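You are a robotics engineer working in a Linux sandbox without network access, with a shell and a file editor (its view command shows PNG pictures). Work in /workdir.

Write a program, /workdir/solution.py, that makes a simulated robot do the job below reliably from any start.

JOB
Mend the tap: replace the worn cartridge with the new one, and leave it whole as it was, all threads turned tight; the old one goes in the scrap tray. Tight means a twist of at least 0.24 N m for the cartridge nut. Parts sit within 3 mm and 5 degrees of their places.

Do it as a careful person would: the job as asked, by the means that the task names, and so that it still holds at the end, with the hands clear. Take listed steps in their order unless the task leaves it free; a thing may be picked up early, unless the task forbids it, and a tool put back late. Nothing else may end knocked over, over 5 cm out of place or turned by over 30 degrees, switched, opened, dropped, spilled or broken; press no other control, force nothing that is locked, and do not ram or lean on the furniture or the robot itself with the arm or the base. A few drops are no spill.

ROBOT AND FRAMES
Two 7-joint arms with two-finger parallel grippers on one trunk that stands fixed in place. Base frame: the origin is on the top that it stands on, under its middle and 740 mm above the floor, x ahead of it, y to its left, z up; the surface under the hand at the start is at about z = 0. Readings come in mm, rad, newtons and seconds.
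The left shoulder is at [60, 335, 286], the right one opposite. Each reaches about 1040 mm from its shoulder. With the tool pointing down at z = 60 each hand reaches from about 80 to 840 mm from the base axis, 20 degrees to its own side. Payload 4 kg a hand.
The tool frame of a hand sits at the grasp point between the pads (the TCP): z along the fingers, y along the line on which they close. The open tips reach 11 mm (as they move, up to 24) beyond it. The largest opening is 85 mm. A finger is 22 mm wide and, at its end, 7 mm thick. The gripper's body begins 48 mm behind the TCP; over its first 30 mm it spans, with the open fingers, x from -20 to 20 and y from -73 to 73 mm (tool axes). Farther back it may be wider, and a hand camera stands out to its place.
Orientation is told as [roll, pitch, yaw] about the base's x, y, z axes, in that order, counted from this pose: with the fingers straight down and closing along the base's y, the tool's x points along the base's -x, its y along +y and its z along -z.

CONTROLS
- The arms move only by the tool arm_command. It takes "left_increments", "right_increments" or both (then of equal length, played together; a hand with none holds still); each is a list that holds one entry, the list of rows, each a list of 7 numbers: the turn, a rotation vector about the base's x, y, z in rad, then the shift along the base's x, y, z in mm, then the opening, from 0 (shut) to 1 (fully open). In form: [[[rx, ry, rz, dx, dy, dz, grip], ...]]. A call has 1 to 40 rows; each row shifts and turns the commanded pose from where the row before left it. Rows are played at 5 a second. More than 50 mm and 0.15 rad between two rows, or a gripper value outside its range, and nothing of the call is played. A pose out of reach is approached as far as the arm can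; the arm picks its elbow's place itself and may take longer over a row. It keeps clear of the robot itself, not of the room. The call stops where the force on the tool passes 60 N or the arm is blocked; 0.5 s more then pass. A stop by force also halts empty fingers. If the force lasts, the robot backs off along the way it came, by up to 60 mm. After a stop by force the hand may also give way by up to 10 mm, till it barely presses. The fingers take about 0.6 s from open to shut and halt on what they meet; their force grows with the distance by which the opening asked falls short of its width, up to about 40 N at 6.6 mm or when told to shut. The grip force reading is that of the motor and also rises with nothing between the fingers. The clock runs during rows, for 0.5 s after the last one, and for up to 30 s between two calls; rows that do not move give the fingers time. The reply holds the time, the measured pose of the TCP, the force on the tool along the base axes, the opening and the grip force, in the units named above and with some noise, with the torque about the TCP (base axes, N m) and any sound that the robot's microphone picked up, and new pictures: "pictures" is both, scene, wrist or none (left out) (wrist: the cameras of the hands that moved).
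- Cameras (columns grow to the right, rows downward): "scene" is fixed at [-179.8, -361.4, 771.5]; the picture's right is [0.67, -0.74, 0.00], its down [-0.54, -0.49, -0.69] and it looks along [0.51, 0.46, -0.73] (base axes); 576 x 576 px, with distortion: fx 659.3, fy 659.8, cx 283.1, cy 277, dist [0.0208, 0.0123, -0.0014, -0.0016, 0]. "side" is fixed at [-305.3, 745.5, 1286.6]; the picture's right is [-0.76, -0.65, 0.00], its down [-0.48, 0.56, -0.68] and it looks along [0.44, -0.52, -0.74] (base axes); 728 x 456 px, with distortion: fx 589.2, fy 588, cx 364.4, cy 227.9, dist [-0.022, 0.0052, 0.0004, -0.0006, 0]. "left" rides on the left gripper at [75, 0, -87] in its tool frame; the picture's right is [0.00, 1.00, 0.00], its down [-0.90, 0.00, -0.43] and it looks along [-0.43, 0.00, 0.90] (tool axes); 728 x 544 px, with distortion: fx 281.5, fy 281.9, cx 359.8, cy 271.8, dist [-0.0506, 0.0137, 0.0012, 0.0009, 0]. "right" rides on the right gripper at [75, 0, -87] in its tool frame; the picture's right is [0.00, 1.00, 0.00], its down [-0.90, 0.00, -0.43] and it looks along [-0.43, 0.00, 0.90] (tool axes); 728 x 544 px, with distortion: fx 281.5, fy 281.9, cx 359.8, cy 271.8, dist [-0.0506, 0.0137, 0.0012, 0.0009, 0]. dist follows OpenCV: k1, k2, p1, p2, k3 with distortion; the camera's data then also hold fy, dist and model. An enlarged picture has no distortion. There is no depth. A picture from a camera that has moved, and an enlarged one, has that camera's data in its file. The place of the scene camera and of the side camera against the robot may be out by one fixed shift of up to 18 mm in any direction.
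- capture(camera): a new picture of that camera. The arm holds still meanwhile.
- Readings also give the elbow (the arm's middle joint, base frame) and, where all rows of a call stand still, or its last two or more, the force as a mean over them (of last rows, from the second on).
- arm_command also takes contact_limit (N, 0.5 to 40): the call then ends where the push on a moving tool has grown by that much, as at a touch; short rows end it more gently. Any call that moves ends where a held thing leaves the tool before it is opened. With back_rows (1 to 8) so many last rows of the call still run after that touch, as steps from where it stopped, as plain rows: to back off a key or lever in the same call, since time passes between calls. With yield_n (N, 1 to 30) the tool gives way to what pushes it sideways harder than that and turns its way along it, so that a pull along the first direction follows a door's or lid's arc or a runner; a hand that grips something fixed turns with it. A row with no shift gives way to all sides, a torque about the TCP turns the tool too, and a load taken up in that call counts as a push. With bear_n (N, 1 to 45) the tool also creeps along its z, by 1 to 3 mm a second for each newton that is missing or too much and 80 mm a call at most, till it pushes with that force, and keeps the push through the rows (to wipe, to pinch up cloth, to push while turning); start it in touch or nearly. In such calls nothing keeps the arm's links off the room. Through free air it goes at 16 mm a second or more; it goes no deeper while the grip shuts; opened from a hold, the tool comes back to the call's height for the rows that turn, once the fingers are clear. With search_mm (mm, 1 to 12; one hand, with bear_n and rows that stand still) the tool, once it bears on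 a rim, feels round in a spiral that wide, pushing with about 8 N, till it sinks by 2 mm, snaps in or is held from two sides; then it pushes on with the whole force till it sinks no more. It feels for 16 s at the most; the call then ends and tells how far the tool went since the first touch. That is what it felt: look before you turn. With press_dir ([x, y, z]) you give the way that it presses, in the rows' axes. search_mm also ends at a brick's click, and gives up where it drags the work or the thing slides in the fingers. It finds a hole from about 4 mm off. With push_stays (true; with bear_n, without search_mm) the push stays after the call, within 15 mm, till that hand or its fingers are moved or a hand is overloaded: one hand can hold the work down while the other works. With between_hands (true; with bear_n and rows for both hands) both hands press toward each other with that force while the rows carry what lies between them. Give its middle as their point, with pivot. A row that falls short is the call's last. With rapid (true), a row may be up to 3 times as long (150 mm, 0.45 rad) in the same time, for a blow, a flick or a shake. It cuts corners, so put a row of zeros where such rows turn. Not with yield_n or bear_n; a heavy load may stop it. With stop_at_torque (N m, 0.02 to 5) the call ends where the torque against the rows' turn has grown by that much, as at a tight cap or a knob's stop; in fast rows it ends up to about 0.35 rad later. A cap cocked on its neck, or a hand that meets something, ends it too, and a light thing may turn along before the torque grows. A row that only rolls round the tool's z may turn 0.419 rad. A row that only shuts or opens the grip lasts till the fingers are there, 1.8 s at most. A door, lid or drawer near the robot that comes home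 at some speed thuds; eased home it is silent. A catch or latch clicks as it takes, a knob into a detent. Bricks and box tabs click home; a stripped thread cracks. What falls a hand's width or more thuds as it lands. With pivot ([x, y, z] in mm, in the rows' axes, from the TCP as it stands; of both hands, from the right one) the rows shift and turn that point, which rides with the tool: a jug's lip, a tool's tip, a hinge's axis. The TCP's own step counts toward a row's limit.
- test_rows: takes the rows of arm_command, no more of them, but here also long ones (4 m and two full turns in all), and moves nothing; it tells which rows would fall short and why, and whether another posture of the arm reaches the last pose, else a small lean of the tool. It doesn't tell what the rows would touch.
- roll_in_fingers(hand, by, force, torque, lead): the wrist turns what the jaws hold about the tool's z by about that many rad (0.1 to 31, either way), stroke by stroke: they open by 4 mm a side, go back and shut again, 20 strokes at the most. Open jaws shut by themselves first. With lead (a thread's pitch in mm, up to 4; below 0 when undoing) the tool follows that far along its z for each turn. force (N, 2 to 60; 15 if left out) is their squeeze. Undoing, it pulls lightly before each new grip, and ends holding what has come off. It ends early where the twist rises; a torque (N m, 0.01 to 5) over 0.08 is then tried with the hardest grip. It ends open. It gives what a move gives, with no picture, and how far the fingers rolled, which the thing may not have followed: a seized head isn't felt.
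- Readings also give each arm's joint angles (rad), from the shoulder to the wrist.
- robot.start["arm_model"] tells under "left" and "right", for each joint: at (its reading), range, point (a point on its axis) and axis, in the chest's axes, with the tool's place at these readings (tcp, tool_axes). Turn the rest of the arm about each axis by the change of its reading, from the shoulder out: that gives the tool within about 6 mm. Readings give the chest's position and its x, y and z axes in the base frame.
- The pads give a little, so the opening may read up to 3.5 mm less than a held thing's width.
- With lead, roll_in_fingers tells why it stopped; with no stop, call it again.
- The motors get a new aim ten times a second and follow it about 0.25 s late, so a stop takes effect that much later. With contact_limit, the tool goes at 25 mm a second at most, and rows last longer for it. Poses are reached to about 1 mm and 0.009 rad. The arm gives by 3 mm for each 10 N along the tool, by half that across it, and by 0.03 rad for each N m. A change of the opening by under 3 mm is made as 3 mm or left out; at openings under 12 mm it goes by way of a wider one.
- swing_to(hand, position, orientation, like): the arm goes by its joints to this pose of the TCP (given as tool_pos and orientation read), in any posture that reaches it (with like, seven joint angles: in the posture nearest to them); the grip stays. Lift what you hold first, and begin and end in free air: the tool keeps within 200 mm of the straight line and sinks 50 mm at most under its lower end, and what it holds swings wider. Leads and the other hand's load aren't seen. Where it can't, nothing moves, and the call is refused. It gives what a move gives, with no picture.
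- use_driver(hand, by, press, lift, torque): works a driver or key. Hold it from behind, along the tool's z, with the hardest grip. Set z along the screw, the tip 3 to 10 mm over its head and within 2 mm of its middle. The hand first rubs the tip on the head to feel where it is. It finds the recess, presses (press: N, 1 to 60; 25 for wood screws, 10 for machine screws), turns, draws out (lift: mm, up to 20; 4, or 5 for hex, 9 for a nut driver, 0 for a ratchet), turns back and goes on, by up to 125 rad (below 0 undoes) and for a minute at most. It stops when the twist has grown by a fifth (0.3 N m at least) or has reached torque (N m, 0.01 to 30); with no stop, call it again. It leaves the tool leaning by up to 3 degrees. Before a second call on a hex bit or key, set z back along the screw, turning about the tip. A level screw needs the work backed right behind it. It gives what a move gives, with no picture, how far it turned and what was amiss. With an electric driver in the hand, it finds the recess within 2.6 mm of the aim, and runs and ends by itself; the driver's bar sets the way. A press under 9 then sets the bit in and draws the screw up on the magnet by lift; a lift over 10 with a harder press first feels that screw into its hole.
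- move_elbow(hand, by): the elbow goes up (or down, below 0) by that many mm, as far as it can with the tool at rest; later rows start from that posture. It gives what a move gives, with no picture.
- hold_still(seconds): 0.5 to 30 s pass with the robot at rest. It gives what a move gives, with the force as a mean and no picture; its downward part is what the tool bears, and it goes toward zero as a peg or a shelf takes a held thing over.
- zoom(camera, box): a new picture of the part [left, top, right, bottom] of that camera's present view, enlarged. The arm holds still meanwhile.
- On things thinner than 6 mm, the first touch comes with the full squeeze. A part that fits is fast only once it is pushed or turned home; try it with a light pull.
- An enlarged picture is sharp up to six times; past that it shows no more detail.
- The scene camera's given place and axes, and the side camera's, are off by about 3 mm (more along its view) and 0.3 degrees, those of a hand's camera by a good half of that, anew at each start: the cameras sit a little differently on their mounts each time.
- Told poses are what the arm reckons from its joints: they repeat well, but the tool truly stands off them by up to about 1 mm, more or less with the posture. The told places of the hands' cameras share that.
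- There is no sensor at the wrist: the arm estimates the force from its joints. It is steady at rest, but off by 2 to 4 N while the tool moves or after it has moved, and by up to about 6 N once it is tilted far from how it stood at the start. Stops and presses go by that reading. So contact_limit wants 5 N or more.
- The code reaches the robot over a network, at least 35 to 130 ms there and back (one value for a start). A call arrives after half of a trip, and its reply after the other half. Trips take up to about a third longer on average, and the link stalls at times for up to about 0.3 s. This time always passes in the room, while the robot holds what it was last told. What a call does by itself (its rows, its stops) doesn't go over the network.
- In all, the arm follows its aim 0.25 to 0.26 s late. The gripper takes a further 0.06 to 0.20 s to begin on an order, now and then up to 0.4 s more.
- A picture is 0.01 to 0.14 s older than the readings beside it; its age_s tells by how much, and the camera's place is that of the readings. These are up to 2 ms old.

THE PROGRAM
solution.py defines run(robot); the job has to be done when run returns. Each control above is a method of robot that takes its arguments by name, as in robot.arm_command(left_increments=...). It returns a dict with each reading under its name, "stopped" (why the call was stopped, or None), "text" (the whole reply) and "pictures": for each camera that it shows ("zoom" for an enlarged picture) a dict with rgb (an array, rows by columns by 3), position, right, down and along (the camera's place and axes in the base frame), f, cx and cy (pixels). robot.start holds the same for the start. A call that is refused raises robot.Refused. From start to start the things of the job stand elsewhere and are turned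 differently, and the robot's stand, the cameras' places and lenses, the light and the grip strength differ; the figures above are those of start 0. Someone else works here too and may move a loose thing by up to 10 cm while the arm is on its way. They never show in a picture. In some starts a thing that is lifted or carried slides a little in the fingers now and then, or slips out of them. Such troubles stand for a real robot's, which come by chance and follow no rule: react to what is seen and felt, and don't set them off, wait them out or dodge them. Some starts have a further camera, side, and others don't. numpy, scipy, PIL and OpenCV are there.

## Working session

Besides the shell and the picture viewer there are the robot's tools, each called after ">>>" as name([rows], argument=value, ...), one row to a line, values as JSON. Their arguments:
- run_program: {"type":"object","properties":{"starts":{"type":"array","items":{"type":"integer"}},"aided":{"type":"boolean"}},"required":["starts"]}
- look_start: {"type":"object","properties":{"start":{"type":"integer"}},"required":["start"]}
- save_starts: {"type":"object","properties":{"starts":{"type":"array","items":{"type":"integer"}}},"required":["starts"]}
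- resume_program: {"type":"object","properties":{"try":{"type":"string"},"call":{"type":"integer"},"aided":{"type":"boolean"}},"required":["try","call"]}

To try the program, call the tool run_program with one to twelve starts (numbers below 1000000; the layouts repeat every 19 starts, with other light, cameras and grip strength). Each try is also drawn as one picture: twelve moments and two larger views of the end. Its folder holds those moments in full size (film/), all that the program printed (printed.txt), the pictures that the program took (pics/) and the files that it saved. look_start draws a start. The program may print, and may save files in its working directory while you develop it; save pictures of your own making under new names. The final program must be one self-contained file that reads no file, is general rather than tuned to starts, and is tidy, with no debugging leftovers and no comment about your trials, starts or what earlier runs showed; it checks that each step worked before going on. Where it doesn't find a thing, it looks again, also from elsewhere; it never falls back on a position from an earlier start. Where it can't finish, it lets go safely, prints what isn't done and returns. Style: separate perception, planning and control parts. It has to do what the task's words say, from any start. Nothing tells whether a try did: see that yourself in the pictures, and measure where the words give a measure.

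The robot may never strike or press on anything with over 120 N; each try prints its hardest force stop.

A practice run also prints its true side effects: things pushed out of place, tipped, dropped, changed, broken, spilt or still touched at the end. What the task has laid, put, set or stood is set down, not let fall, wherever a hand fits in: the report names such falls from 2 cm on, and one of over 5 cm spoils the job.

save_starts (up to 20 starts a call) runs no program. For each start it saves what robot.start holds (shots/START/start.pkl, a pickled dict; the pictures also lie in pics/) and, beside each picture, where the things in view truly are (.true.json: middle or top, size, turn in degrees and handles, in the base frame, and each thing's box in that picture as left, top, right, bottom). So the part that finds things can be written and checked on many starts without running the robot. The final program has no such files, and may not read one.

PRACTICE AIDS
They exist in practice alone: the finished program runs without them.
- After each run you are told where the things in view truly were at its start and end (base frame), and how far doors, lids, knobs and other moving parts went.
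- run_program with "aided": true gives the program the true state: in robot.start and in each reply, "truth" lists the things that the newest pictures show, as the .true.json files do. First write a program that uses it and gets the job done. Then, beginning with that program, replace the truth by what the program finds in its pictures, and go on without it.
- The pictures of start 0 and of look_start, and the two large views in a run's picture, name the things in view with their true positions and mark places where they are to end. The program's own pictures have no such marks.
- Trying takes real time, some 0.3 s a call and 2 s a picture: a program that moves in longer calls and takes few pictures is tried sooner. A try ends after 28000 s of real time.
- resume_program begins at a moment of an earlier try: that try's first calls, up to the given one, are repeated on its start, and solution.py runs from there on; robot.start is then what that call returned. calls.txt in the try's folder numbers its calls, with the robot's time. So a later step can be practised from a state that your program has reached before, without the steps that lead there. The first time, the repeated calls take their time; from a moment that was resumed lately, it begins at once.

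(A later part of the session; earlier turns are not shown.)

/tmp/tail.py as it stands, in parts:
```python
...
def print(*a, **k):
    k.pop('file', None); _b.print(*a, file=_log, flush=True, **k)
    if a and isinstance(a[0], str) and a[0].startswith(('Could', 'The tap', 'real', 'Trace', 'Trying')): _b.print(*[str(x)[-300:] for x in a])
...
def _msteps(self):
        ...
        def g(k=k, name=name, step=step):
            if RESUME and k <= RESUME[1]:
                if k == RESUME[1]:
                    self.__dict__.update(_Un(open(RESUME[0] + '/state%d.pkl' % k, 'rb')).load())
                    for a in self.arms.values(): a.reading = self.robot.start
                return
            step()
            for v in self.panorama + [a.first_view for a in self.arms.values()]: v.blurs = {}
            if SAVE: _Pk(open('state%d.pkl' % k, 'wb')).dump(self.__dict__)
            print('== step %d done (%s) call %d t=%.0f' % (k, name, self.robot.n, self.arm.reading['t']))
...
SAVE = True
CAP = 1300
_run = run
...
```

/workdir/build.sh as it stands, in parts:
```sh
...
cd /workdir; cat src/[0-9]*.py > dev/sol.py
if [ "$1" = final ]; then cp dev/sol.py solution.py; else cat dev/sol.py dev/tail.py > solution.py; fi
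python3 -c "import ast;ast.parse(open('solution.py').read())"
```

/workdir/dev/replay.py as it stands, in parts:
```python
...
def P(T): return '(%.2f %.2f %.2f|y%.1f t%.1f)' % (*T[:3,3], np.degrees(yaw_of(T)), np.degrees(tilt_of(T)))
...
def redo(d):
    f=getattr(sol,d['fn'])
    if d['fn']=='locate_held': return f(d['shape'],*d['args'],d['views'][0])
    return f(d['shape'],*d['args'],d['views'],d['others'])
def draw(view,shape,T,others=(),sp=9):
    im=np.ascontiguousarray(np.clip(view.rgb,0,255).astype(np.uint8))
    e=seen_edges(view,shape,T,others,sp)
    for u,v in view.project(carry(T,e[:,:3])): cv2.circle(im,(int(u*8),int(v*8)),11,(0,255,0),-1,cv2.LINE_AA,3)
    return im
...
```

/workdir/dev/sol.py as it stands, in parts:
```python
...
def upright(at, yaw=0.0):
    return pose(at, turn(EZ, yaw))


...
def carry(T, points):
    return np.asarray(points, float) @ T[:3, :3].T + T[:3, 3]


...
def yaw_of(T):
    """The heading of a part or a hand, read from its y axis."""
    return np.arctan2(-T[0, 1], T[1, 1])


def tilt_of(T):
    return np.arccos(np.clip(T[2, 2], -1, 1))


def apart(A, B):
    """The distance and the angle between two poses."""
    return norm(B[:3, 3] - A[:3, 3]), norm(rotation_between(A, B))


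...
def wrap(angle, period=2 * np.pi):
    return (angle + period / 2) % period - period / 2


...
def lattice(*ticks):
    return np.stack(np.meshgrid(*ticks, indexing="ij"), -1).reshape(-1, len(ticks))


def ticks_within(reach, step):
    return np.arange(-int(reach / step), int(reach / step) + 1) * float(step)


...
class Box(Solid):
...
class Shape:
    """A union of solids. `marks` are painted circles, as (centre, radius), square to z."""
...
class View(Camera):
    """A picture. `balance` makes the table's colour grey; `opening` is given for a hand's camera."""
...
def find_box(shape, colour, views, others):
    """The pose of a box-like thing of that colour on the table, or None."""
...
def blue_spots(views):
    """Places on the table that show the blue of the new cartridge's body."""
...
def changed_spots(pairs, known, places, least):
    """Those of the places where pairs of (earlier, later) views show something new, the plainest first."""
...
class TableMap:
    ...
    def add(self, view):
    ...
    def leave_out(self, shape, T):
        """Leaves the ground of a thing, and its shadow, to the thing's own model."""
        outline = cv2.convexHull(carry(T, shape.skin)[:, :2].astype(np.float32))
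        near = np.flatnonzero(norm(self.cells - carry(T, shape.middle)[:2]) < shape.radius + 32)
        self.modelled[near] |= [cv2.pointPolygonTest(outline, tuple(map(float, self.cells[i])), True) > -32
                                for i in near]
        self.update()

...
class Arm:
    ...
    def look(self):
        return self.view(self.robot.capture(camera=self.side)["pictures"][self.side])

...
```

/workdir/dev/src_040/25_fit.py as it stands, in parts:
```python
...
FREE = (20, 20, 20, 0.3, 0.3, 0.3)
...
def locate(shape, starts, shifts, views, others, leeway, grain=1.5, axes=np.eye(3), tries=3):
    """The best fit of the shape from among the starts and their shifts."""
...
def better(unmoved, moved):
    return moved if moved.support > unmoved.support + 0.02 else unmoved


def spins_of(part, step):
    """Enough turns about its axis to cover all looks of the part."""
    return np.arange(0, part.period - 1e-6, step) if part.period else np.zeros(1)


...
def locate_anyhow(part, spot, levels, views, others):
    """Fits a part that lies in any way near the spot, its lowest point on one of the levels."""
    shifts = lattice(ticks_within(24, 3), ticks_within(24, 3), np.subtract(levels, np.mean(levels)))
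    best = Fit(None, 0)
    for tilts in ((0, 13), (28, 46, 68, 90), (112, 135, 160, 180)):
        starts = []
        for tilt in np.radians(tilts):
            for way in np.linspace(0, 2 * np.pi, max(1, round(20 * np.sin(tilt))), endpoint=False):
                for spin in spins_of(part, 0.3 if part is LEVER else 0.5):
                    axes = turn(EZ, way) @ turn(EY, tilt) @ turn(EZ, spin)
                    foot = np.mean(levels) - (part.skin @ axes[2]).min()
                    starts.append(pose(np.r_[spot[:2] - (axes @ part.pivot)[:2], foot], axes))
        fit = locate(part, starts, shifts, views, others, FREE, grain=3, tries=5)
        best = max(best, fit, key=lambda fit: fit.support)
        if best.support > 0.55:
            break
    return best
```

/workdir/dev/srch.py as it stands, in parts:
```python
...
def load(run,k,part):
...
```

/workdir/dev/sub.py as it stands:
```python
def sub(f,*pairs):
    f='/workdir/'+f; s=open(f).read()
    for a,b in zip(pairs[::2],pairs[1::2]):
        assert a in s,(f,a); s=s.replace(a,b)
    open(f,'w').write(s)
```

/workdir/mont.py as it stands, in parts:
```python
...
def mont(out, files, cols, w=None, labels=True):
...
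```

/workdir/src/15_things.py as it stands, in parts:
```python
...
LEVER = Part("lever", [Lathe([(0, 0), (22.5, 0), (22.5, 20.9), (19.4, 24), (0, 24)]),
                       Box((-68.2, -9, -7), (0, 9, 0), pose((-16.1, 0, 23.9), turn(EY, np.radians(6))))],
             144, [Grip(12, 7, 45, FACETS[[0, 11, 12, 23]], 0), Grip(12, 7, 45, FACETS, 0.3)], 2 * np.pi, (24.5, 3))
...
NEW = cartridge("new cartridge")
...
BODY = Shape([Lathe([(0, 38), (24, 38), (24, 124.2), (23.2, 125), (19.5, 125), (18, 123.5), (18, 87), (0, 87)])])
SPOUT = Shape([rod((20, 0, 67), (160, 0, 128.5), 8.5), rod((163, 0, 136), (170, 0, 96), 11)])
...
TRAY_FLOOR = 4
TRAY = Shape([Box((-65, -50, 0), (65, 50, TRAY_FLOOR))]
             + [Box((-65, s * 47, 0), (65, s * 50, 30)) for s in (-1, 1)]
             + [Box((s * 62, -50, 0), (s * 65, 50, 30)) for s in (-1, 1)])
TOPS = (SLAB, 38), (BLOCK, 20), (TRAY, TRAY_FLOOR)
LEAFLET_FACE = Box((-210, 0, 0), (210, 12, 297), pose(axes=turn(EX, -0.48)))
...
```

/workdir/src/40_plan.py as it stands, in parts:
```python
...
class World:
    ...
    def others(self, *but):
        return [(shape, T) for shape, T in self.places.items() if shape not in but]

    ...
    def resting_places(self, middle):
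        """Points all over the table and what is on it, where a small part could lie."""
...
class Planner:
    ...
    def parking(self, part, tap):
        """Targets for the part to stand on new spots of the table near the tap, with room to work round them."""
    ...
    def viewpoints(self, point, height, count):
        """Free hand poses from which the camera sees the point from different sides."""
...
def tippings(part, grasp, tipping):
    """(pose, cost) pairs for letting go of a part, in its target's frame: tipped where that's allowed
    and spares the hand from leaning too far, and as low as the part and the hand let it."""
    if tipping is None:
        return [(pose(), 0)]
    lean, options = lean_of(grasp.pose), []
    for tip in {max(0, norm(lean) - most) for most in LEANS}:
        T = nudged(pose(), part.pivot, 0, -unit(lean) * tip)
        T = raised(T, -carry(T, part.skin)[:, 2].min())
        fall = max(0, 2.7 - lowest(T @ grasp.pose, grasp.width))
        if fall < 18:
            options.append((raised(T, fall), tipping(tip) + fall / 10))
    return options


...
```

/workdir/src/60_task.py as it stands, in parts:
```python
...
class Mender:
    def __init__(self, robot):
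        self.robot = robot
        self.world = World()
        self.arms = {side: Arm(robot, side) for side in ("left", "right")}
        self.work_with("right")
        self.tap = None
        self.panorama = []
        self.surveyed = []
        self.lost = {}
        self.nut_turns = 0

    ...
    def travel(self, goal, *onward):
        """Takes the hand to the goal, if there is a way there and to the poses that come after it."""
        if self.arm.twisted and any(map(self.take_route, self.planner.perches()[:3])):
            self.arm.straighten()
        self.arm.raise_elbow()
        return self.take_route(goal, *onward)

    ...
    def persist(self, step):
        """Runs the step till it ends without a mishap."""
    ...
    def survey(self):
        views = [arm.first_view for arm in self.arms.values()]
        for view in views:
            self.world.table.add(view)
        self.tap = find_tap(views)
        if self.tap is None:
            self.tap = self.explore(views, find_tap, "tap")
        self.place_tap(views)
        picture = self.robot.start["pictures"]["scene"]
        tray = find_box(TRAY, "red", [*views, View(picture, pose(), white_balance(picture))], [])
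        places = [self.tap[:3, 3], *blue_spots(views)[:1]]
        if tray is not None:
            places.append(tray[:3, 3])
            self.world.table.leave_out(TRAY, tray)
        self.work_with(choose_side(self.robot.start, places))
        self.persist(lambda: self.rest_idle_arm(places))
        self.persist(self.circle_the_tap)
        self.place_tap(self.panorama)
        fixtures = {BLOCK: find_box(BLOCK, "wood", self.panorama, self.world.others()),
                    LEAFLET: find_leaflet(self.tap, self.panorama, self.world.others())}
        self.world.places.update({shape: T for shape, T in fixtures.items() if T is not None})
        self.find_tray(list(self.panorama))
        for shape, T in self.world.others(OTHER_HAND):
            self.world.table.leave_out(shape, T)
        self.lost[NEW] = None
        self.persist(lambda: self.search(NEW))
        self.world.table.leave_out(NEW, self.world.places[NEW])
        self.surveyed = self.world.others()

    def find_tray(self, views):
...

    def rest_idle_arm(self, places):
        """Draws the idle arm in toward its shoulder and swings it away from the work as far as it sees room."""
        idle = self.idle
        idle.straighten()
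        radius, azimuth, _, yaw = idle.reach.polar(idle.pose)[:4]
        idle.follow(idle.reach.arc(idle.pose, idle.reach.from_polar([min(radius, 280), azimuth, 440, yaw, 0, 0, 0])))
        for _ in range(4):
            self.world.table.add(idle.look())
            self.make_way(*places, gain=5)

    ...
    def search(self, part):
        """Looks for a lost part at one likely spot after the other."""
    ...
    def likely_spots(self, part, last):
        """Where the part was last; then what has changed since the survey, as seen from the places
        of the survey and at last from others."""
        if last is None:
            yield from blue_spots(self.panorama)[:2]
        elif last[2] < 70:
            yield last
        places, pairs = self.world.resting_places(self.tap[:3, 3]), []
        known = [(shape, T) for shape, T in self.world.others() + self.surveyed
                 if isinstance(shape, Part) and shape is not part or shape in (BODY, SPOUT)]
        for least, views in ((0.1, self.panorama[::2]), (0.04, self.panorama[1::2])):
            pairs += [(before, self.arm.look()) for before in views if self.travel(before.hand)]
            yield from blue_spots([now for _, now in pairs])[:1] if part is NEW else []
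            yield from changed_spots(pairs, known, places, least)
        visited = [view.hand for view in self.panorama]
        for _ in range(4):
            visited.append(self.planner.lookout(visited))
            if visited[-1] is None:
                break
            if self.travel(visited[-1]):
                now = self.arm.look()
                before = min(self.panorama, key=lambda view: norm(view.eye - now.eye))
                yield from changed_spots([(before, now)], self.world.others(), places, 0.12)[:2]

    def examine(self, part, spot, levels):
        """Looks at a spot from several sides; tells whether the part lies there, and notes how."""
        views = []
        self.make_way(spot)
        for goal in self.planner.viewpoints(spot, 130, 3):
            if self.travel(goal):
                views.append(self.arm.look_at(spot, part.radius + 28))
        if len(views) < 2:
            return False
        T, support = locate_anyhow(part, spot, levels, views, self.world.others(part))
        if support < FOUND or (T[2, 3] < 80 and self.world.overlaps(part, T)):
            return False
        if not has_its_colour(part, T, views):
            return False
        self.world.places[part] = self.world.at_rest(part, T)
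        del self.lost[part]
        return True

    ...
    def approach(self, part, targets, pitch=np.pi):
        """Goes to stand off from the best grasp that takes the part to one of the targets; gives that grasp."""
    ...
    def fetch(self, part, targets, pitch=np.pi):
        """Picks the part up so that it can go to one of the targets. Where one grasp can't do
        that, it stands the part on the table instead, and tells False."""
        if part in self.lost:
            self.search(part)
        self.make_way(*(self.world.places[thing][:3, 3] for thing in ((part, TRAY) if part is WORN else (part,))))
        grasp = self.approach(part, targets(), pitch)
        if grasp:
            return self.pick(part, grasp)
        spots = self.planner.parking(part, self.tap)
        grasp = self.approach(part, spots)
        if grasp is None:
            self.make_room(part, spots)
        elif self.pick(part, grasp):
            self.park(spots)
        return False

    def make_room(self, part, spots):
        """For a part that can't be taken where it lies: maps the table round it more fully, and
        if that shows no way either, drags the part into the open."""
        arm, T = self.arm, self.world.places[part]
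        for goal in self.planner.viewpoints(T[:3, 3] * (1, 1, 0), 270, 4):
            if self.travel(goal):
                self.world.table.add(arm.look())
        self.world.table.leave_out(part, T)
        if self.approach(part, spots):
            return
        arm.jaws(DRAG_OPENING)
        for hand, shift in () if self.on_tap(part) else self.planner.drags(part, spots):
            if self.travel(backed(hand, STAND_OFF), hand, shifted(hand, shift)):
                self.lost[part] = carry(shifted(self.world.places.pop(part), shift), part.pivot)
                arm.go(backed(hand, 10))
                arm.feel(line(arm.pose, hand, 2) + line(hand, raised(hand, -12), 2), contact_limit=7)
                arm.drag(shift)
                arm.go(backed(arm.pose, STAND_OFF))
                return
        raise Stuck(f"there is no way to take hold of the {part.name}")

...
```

View /tmp/m.png

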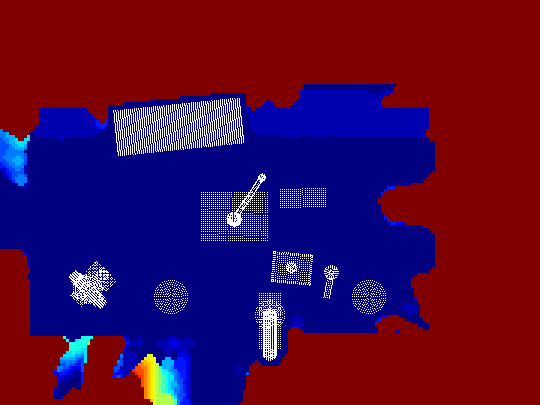

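```bash
cd /workdir && cat > /tmp/e.py <<'EOF'
import sys; sys.path.insert(0,'dev')
from sub import sub
sub('src/15_things.py',
'''TRAY = Shape([Box((-65, -50, 0), (65, 50, TRAY_FLOOR))]
             + [Box((-65, s * 47, 0), (65, s * 50, 30)) for s in (-1, 1)]
             + [Box((s * 62, -50, 0), (s * 65, 50, 30)) for s in (-1, 1)])
''','''TRAY_WALLS = Shape([Box((-65, s * 47, 0), (65, s * 50, 30)) for s in (-1, 1)]
                   + [Box((s * 62, -50, 0), (s * 65, 50, 30)) for s in (-1, 1)])
TRAY = Shape([Box((-65, -50, 0), (65, 50, TRAY_FLOOR)), *TRAY_WALLS.solids])
''')
sub('src/25_fit.py',
'''        fit = locate(part, starts, shifts, views, others, FREE, grain=3, tries=5)
        best =''','''        fit = locate(part, starts, shifts, views, others, FREE, grain=3, tries=5)
        if part is LEVER:  # its long handle needs finer turns than its body
            starts = [fit.pose @ upright((0, 0, 0), spin) for spin in spins_of(part, 0.05)]
            fit = better(fit, locate(part, starts, lattice(*[ticks_within(2, 2)] * 3), views, others, FREE, grain=2))
        best =''')
sub('src/40_plan.py',
'''        if fall < 18:
''','''        if fall < 18 and carry(T, part.pivot)[2] + fall < part.pivot[2] + 30:
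''')
sub('src/60_task.py',
'''        self.surveyed = []
''','''        self.surveyed = {}
''',
'''        self.lost[NEW] = None
        self.persist(lambda: self.search(NEW))
        self.world.table.leave_out(NEW, self.world.places[NEW])
        self.surveyed = self.world.others()
''','''        self.surveyed, self.lost[NEW] = dict(self.world.places), None
        self.persist(lambda: self.search(NEW))
        self.surveyed[NEW] = self.world.places[NEW]
        self.world.table.leave_out(NEW, self.world.places[NEW])
''',
'''        places, pairs = self.world.resting_places(self.tap[:3, 3]), []
        known = [(shape, T) for shape, T in self.world.others() + self.surveyed
                 if isinstance(shape, Part) and shape is not part or shape in (BODY, SPOUT)]
        for least, views in ((0.1, self.panorama[::2]), (0.04, self.panorama[1::2])):
            pairs += [(before, self.arm.look()) for before in views if self.travel(before.hand)]
            yield from blue_spots([now for _, now in pairs])[:1] if part is NEW else []
            yield from changed_spots(pairs, known, places, least)
''','''        known = [(shape, T) for shape, T in (*self.world.others(), *self.surveyed.items())
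                 if isinstance(shape, Part) and shape is not part or shape in (BODY, SPOUT)]
        pairs = []
        for least, views in ((0.1, self.panorama[::2]), (0.04, self.panorama[1::2])):
            pairs += [(before, self.arm.look()) for before in views if self.travel(before.hand)]
            latest = [now for _, now in pairs]
            moved, places = self.moved_tray(latest), self.world.resting_places(self.tap[:3, 3])
            yield from blue_spots(latest)[:1] if part is NEW else []
            yield from changed_spots(pairs, known + moved, places, least)
''',
'''    def examine(self, part, spot, levels):''','''    def moved_tray(self, views):
        """Notes where the views show the tray; lists its walls if they have moved since the survey."""
        T, before = find_box(TRAY, "red", views, self.world.others(TRAY)), self.surveyed[TRAY]
        if T is None or apart(T, before)[0] < 3 and abs(wrap(yaw_of(T) - yaw_of(before), np.pi)) < 0.04:
            return []
        self.world.places[TRAY] = T
        return [(TRAY_WALLS, T)]

    def examine(self, part, spot, levels):''',
'''        spots = self.planner.parking(part, self.tap)
        grasp = self.approach(part, spots)
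        if grasp is None:''','''        spots = self.planner.parking(part, self.tap)
        if spots and tilt_of(self.world.places[part]) > 2:  # to turn it over, the hand needs room to lie down
            self.map_round(spots[0].pose)
            spots = self.planner.parking(part, self.tap)
        grasp = self.approach(part, spots)
        if grasp is None:''',
'''        for goal in self.planner.viewpoints(T[:3, 3] * (1, 1, 0), 270, 4):
            if self.travel(goal):
                self.world.table.add(arm.look())
        self.world.table.leave_out(part, T)
''','''        self.map_round(T)
        self.world.table.leave_out(part, T)
''',
'''    def rest_idle_arm(self, places):''','''    def map_round(self, T):
        for goal in self.planner.viewpoints(T[:3, 3] * (1, 1, 0), 270, 4):
            if self.travel(goal):
                self.world.table.add(self.arm.look())

    def rest_idle_arm(self, places):''')
sub('dev/tail.py',"CAP = 1300","CAP = 2000","                    for a in self.arms.values(): a.reading = self.robot.start","                    self.surveyed = dict(self.surveyed)\n                    for a in self.arms.values(): a.reading = self.robot.start")
EOF
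python3 /tmp/e.py && ./build.sh && cat > /tmp/t4.py <<'EOF'
import sys; sys.path.insert(0,'/workdir/dev')
from state import *
def rec2(run,n):
    d=pickle.load(open('/workdir/runs/%s/f%02d.pkl'%(run,n),'rb'))
    d['views']=[View(dict(v['picture'],rgb=cv2.imdecode(v['jpg'],1)),v['slant'],v['balance'],v['opening']) for v in d['views']]
    d['shape']=getattr(sol,d['part']); d['others']=[(getattr(sol,k),T) for k,T in d['others']]
    return d
ims=[]
for n in (54,56,57,4,5,7):
    d=rec2('044_start78',n); t=time.time(); f=redo(d); print(n,P(d['result'][0]),'%.2f'%d['result'][1],'->',P(f.pose),'%.2f'%f.support,'%.0fs'%(time.time()-t),flush=True)
    if n>50: ims+=[draw(v,LEVER,f.pose) for v in d['views']][:3]
mont('/tmp/m.png',ims,3,500)
EOF
python3 /tmp/t4.py
```

```text
54 (511.64 -186.53 21.61|y-163.1 t89.8) 0.42 -> (511.67 -186.47 21.59|y21.0 t89.8) 0.51 25s
56 (512.45 -185.99 22.86|y12.8 t91.1) 0.40 -> (512.43 -186.00 22.82|y13.2 t91.1) 0.40 25s
57 (520.57 -215.01 34.03|y-35.8 t105.9) 0.22 -> (520.93 -214.34 31.65|y-4.1 t105.9) 0.27 26s
4 (134.61 -29.39 18.40|y168.8 t87.1) 0.27 -> (134.81 -29.43 18.41|y168.9 t87.2) 0.28 31s
5 (228.10 -53.03 16.93|y102.3 t80.2) 0.29 -> (229.03 -37.68 19.18|y63.6 t78.4) 0.37 30s
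7 (725.90 -386.73 27.10|y112.0 t116.0) 0.19 -> (725.85 -386.78 27.23|y111.7 t115.9) 0.19 25s
```

View /tmp/m.png

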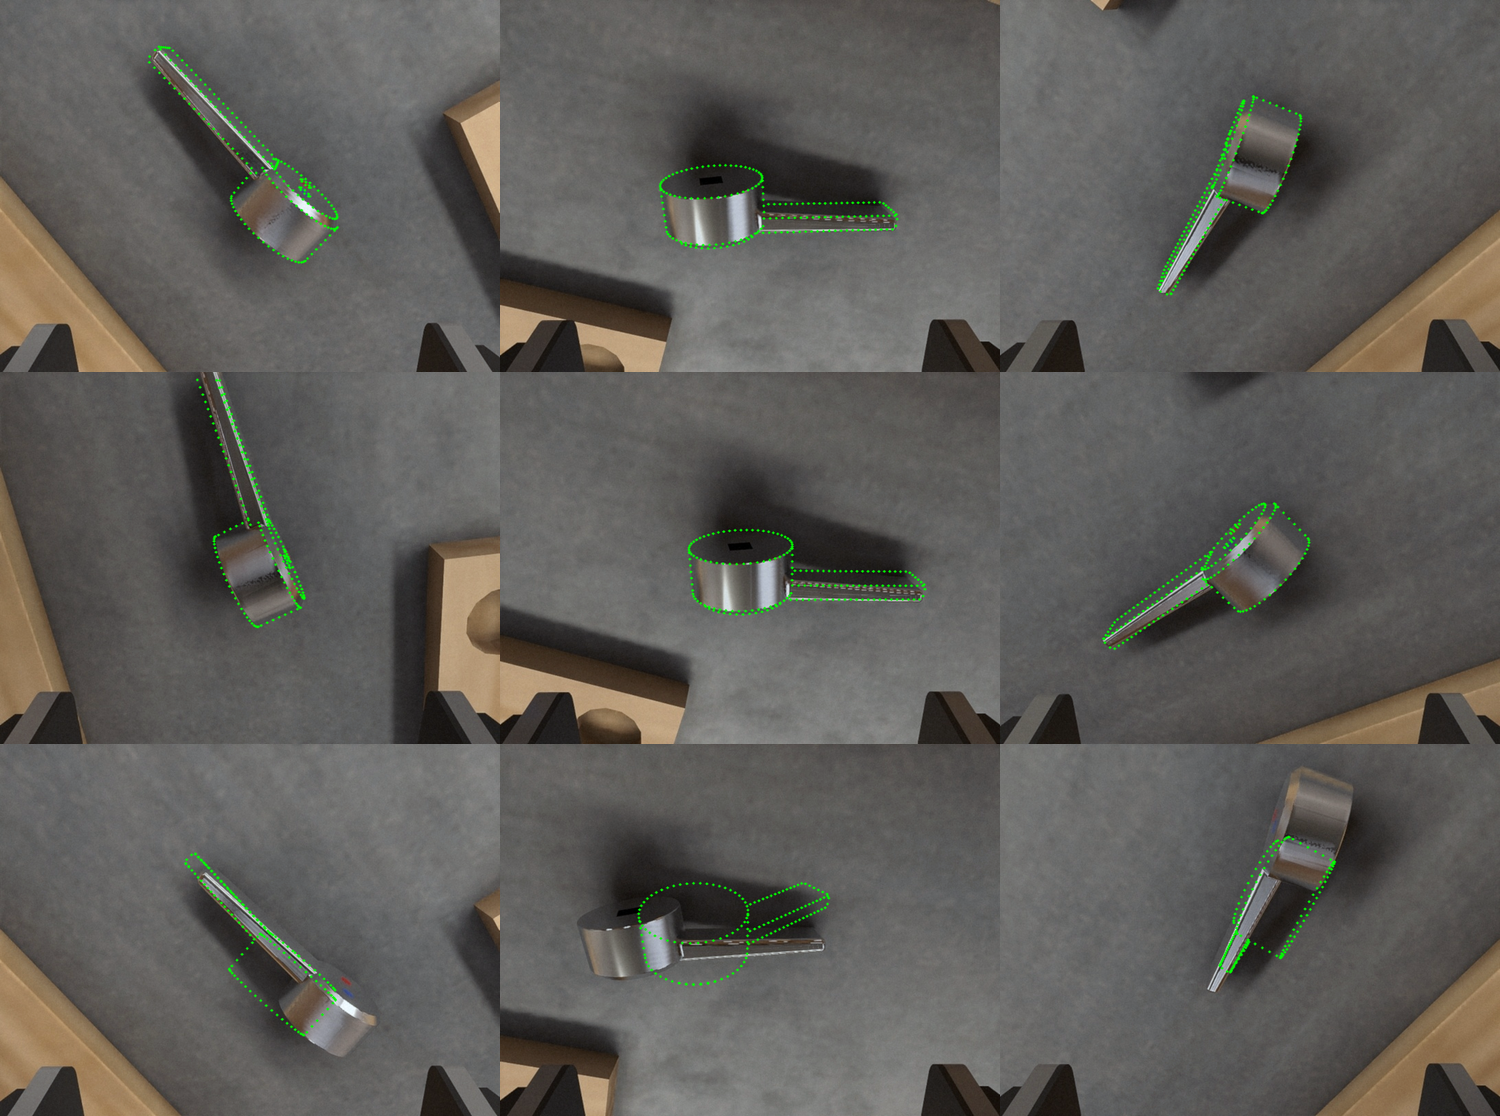

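```bash
cd /workdir; wc -l src/*.py; ls dev runs 2>/dev/null | head -80; df -h . | tail -1
```

```text
    16 src/00_head.py
   285 src/10_geometry.py
   102 src/15_things.py
   185 src/20_view.py
   210 src/25_fit.py
   220 src/30_find.py
   498 src/40_plan.py
   166 src/50_control.py
   669 src/60_task.py
  2351 total
dev:
cal.py
lib0.py
mc.py
mcd.py
meas.py
none.py
replay.py
res.sh
show.sh
slides.py
sol.py
src_028
src_031
src_033
src_040
srch.py
state.py
sub.py
tail.py
tools.py
troubles.py
truth.py

runs:
029_start11
029_start14
029_start15
029_start18
029_start19
029_start20
029_start22
029_start23
029_start26
029_start27
029_start28
029_start31
030_start15
030_start19
030_start24
030_start26
030_start27
030_start28
031_start38
031_start39
031_start40
031_start41
031_start42
031_start44
031_start48
032_start39
032_start41
032_start45
032_start46
032_start50
032_start51
032_start52
035_start50
035_start53
035_start54
035_start55
035_start56
035_start57
035_start58
036_start59
036_start60
036_start61
036_start62
036_start63
036_start64
036_start65
038_start66
038_start67
038_start68
038_start69
038_start70
038_start71
038_start72
039_start60
040_start60
/dev/vda        252G   21G   61G  26% /
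```

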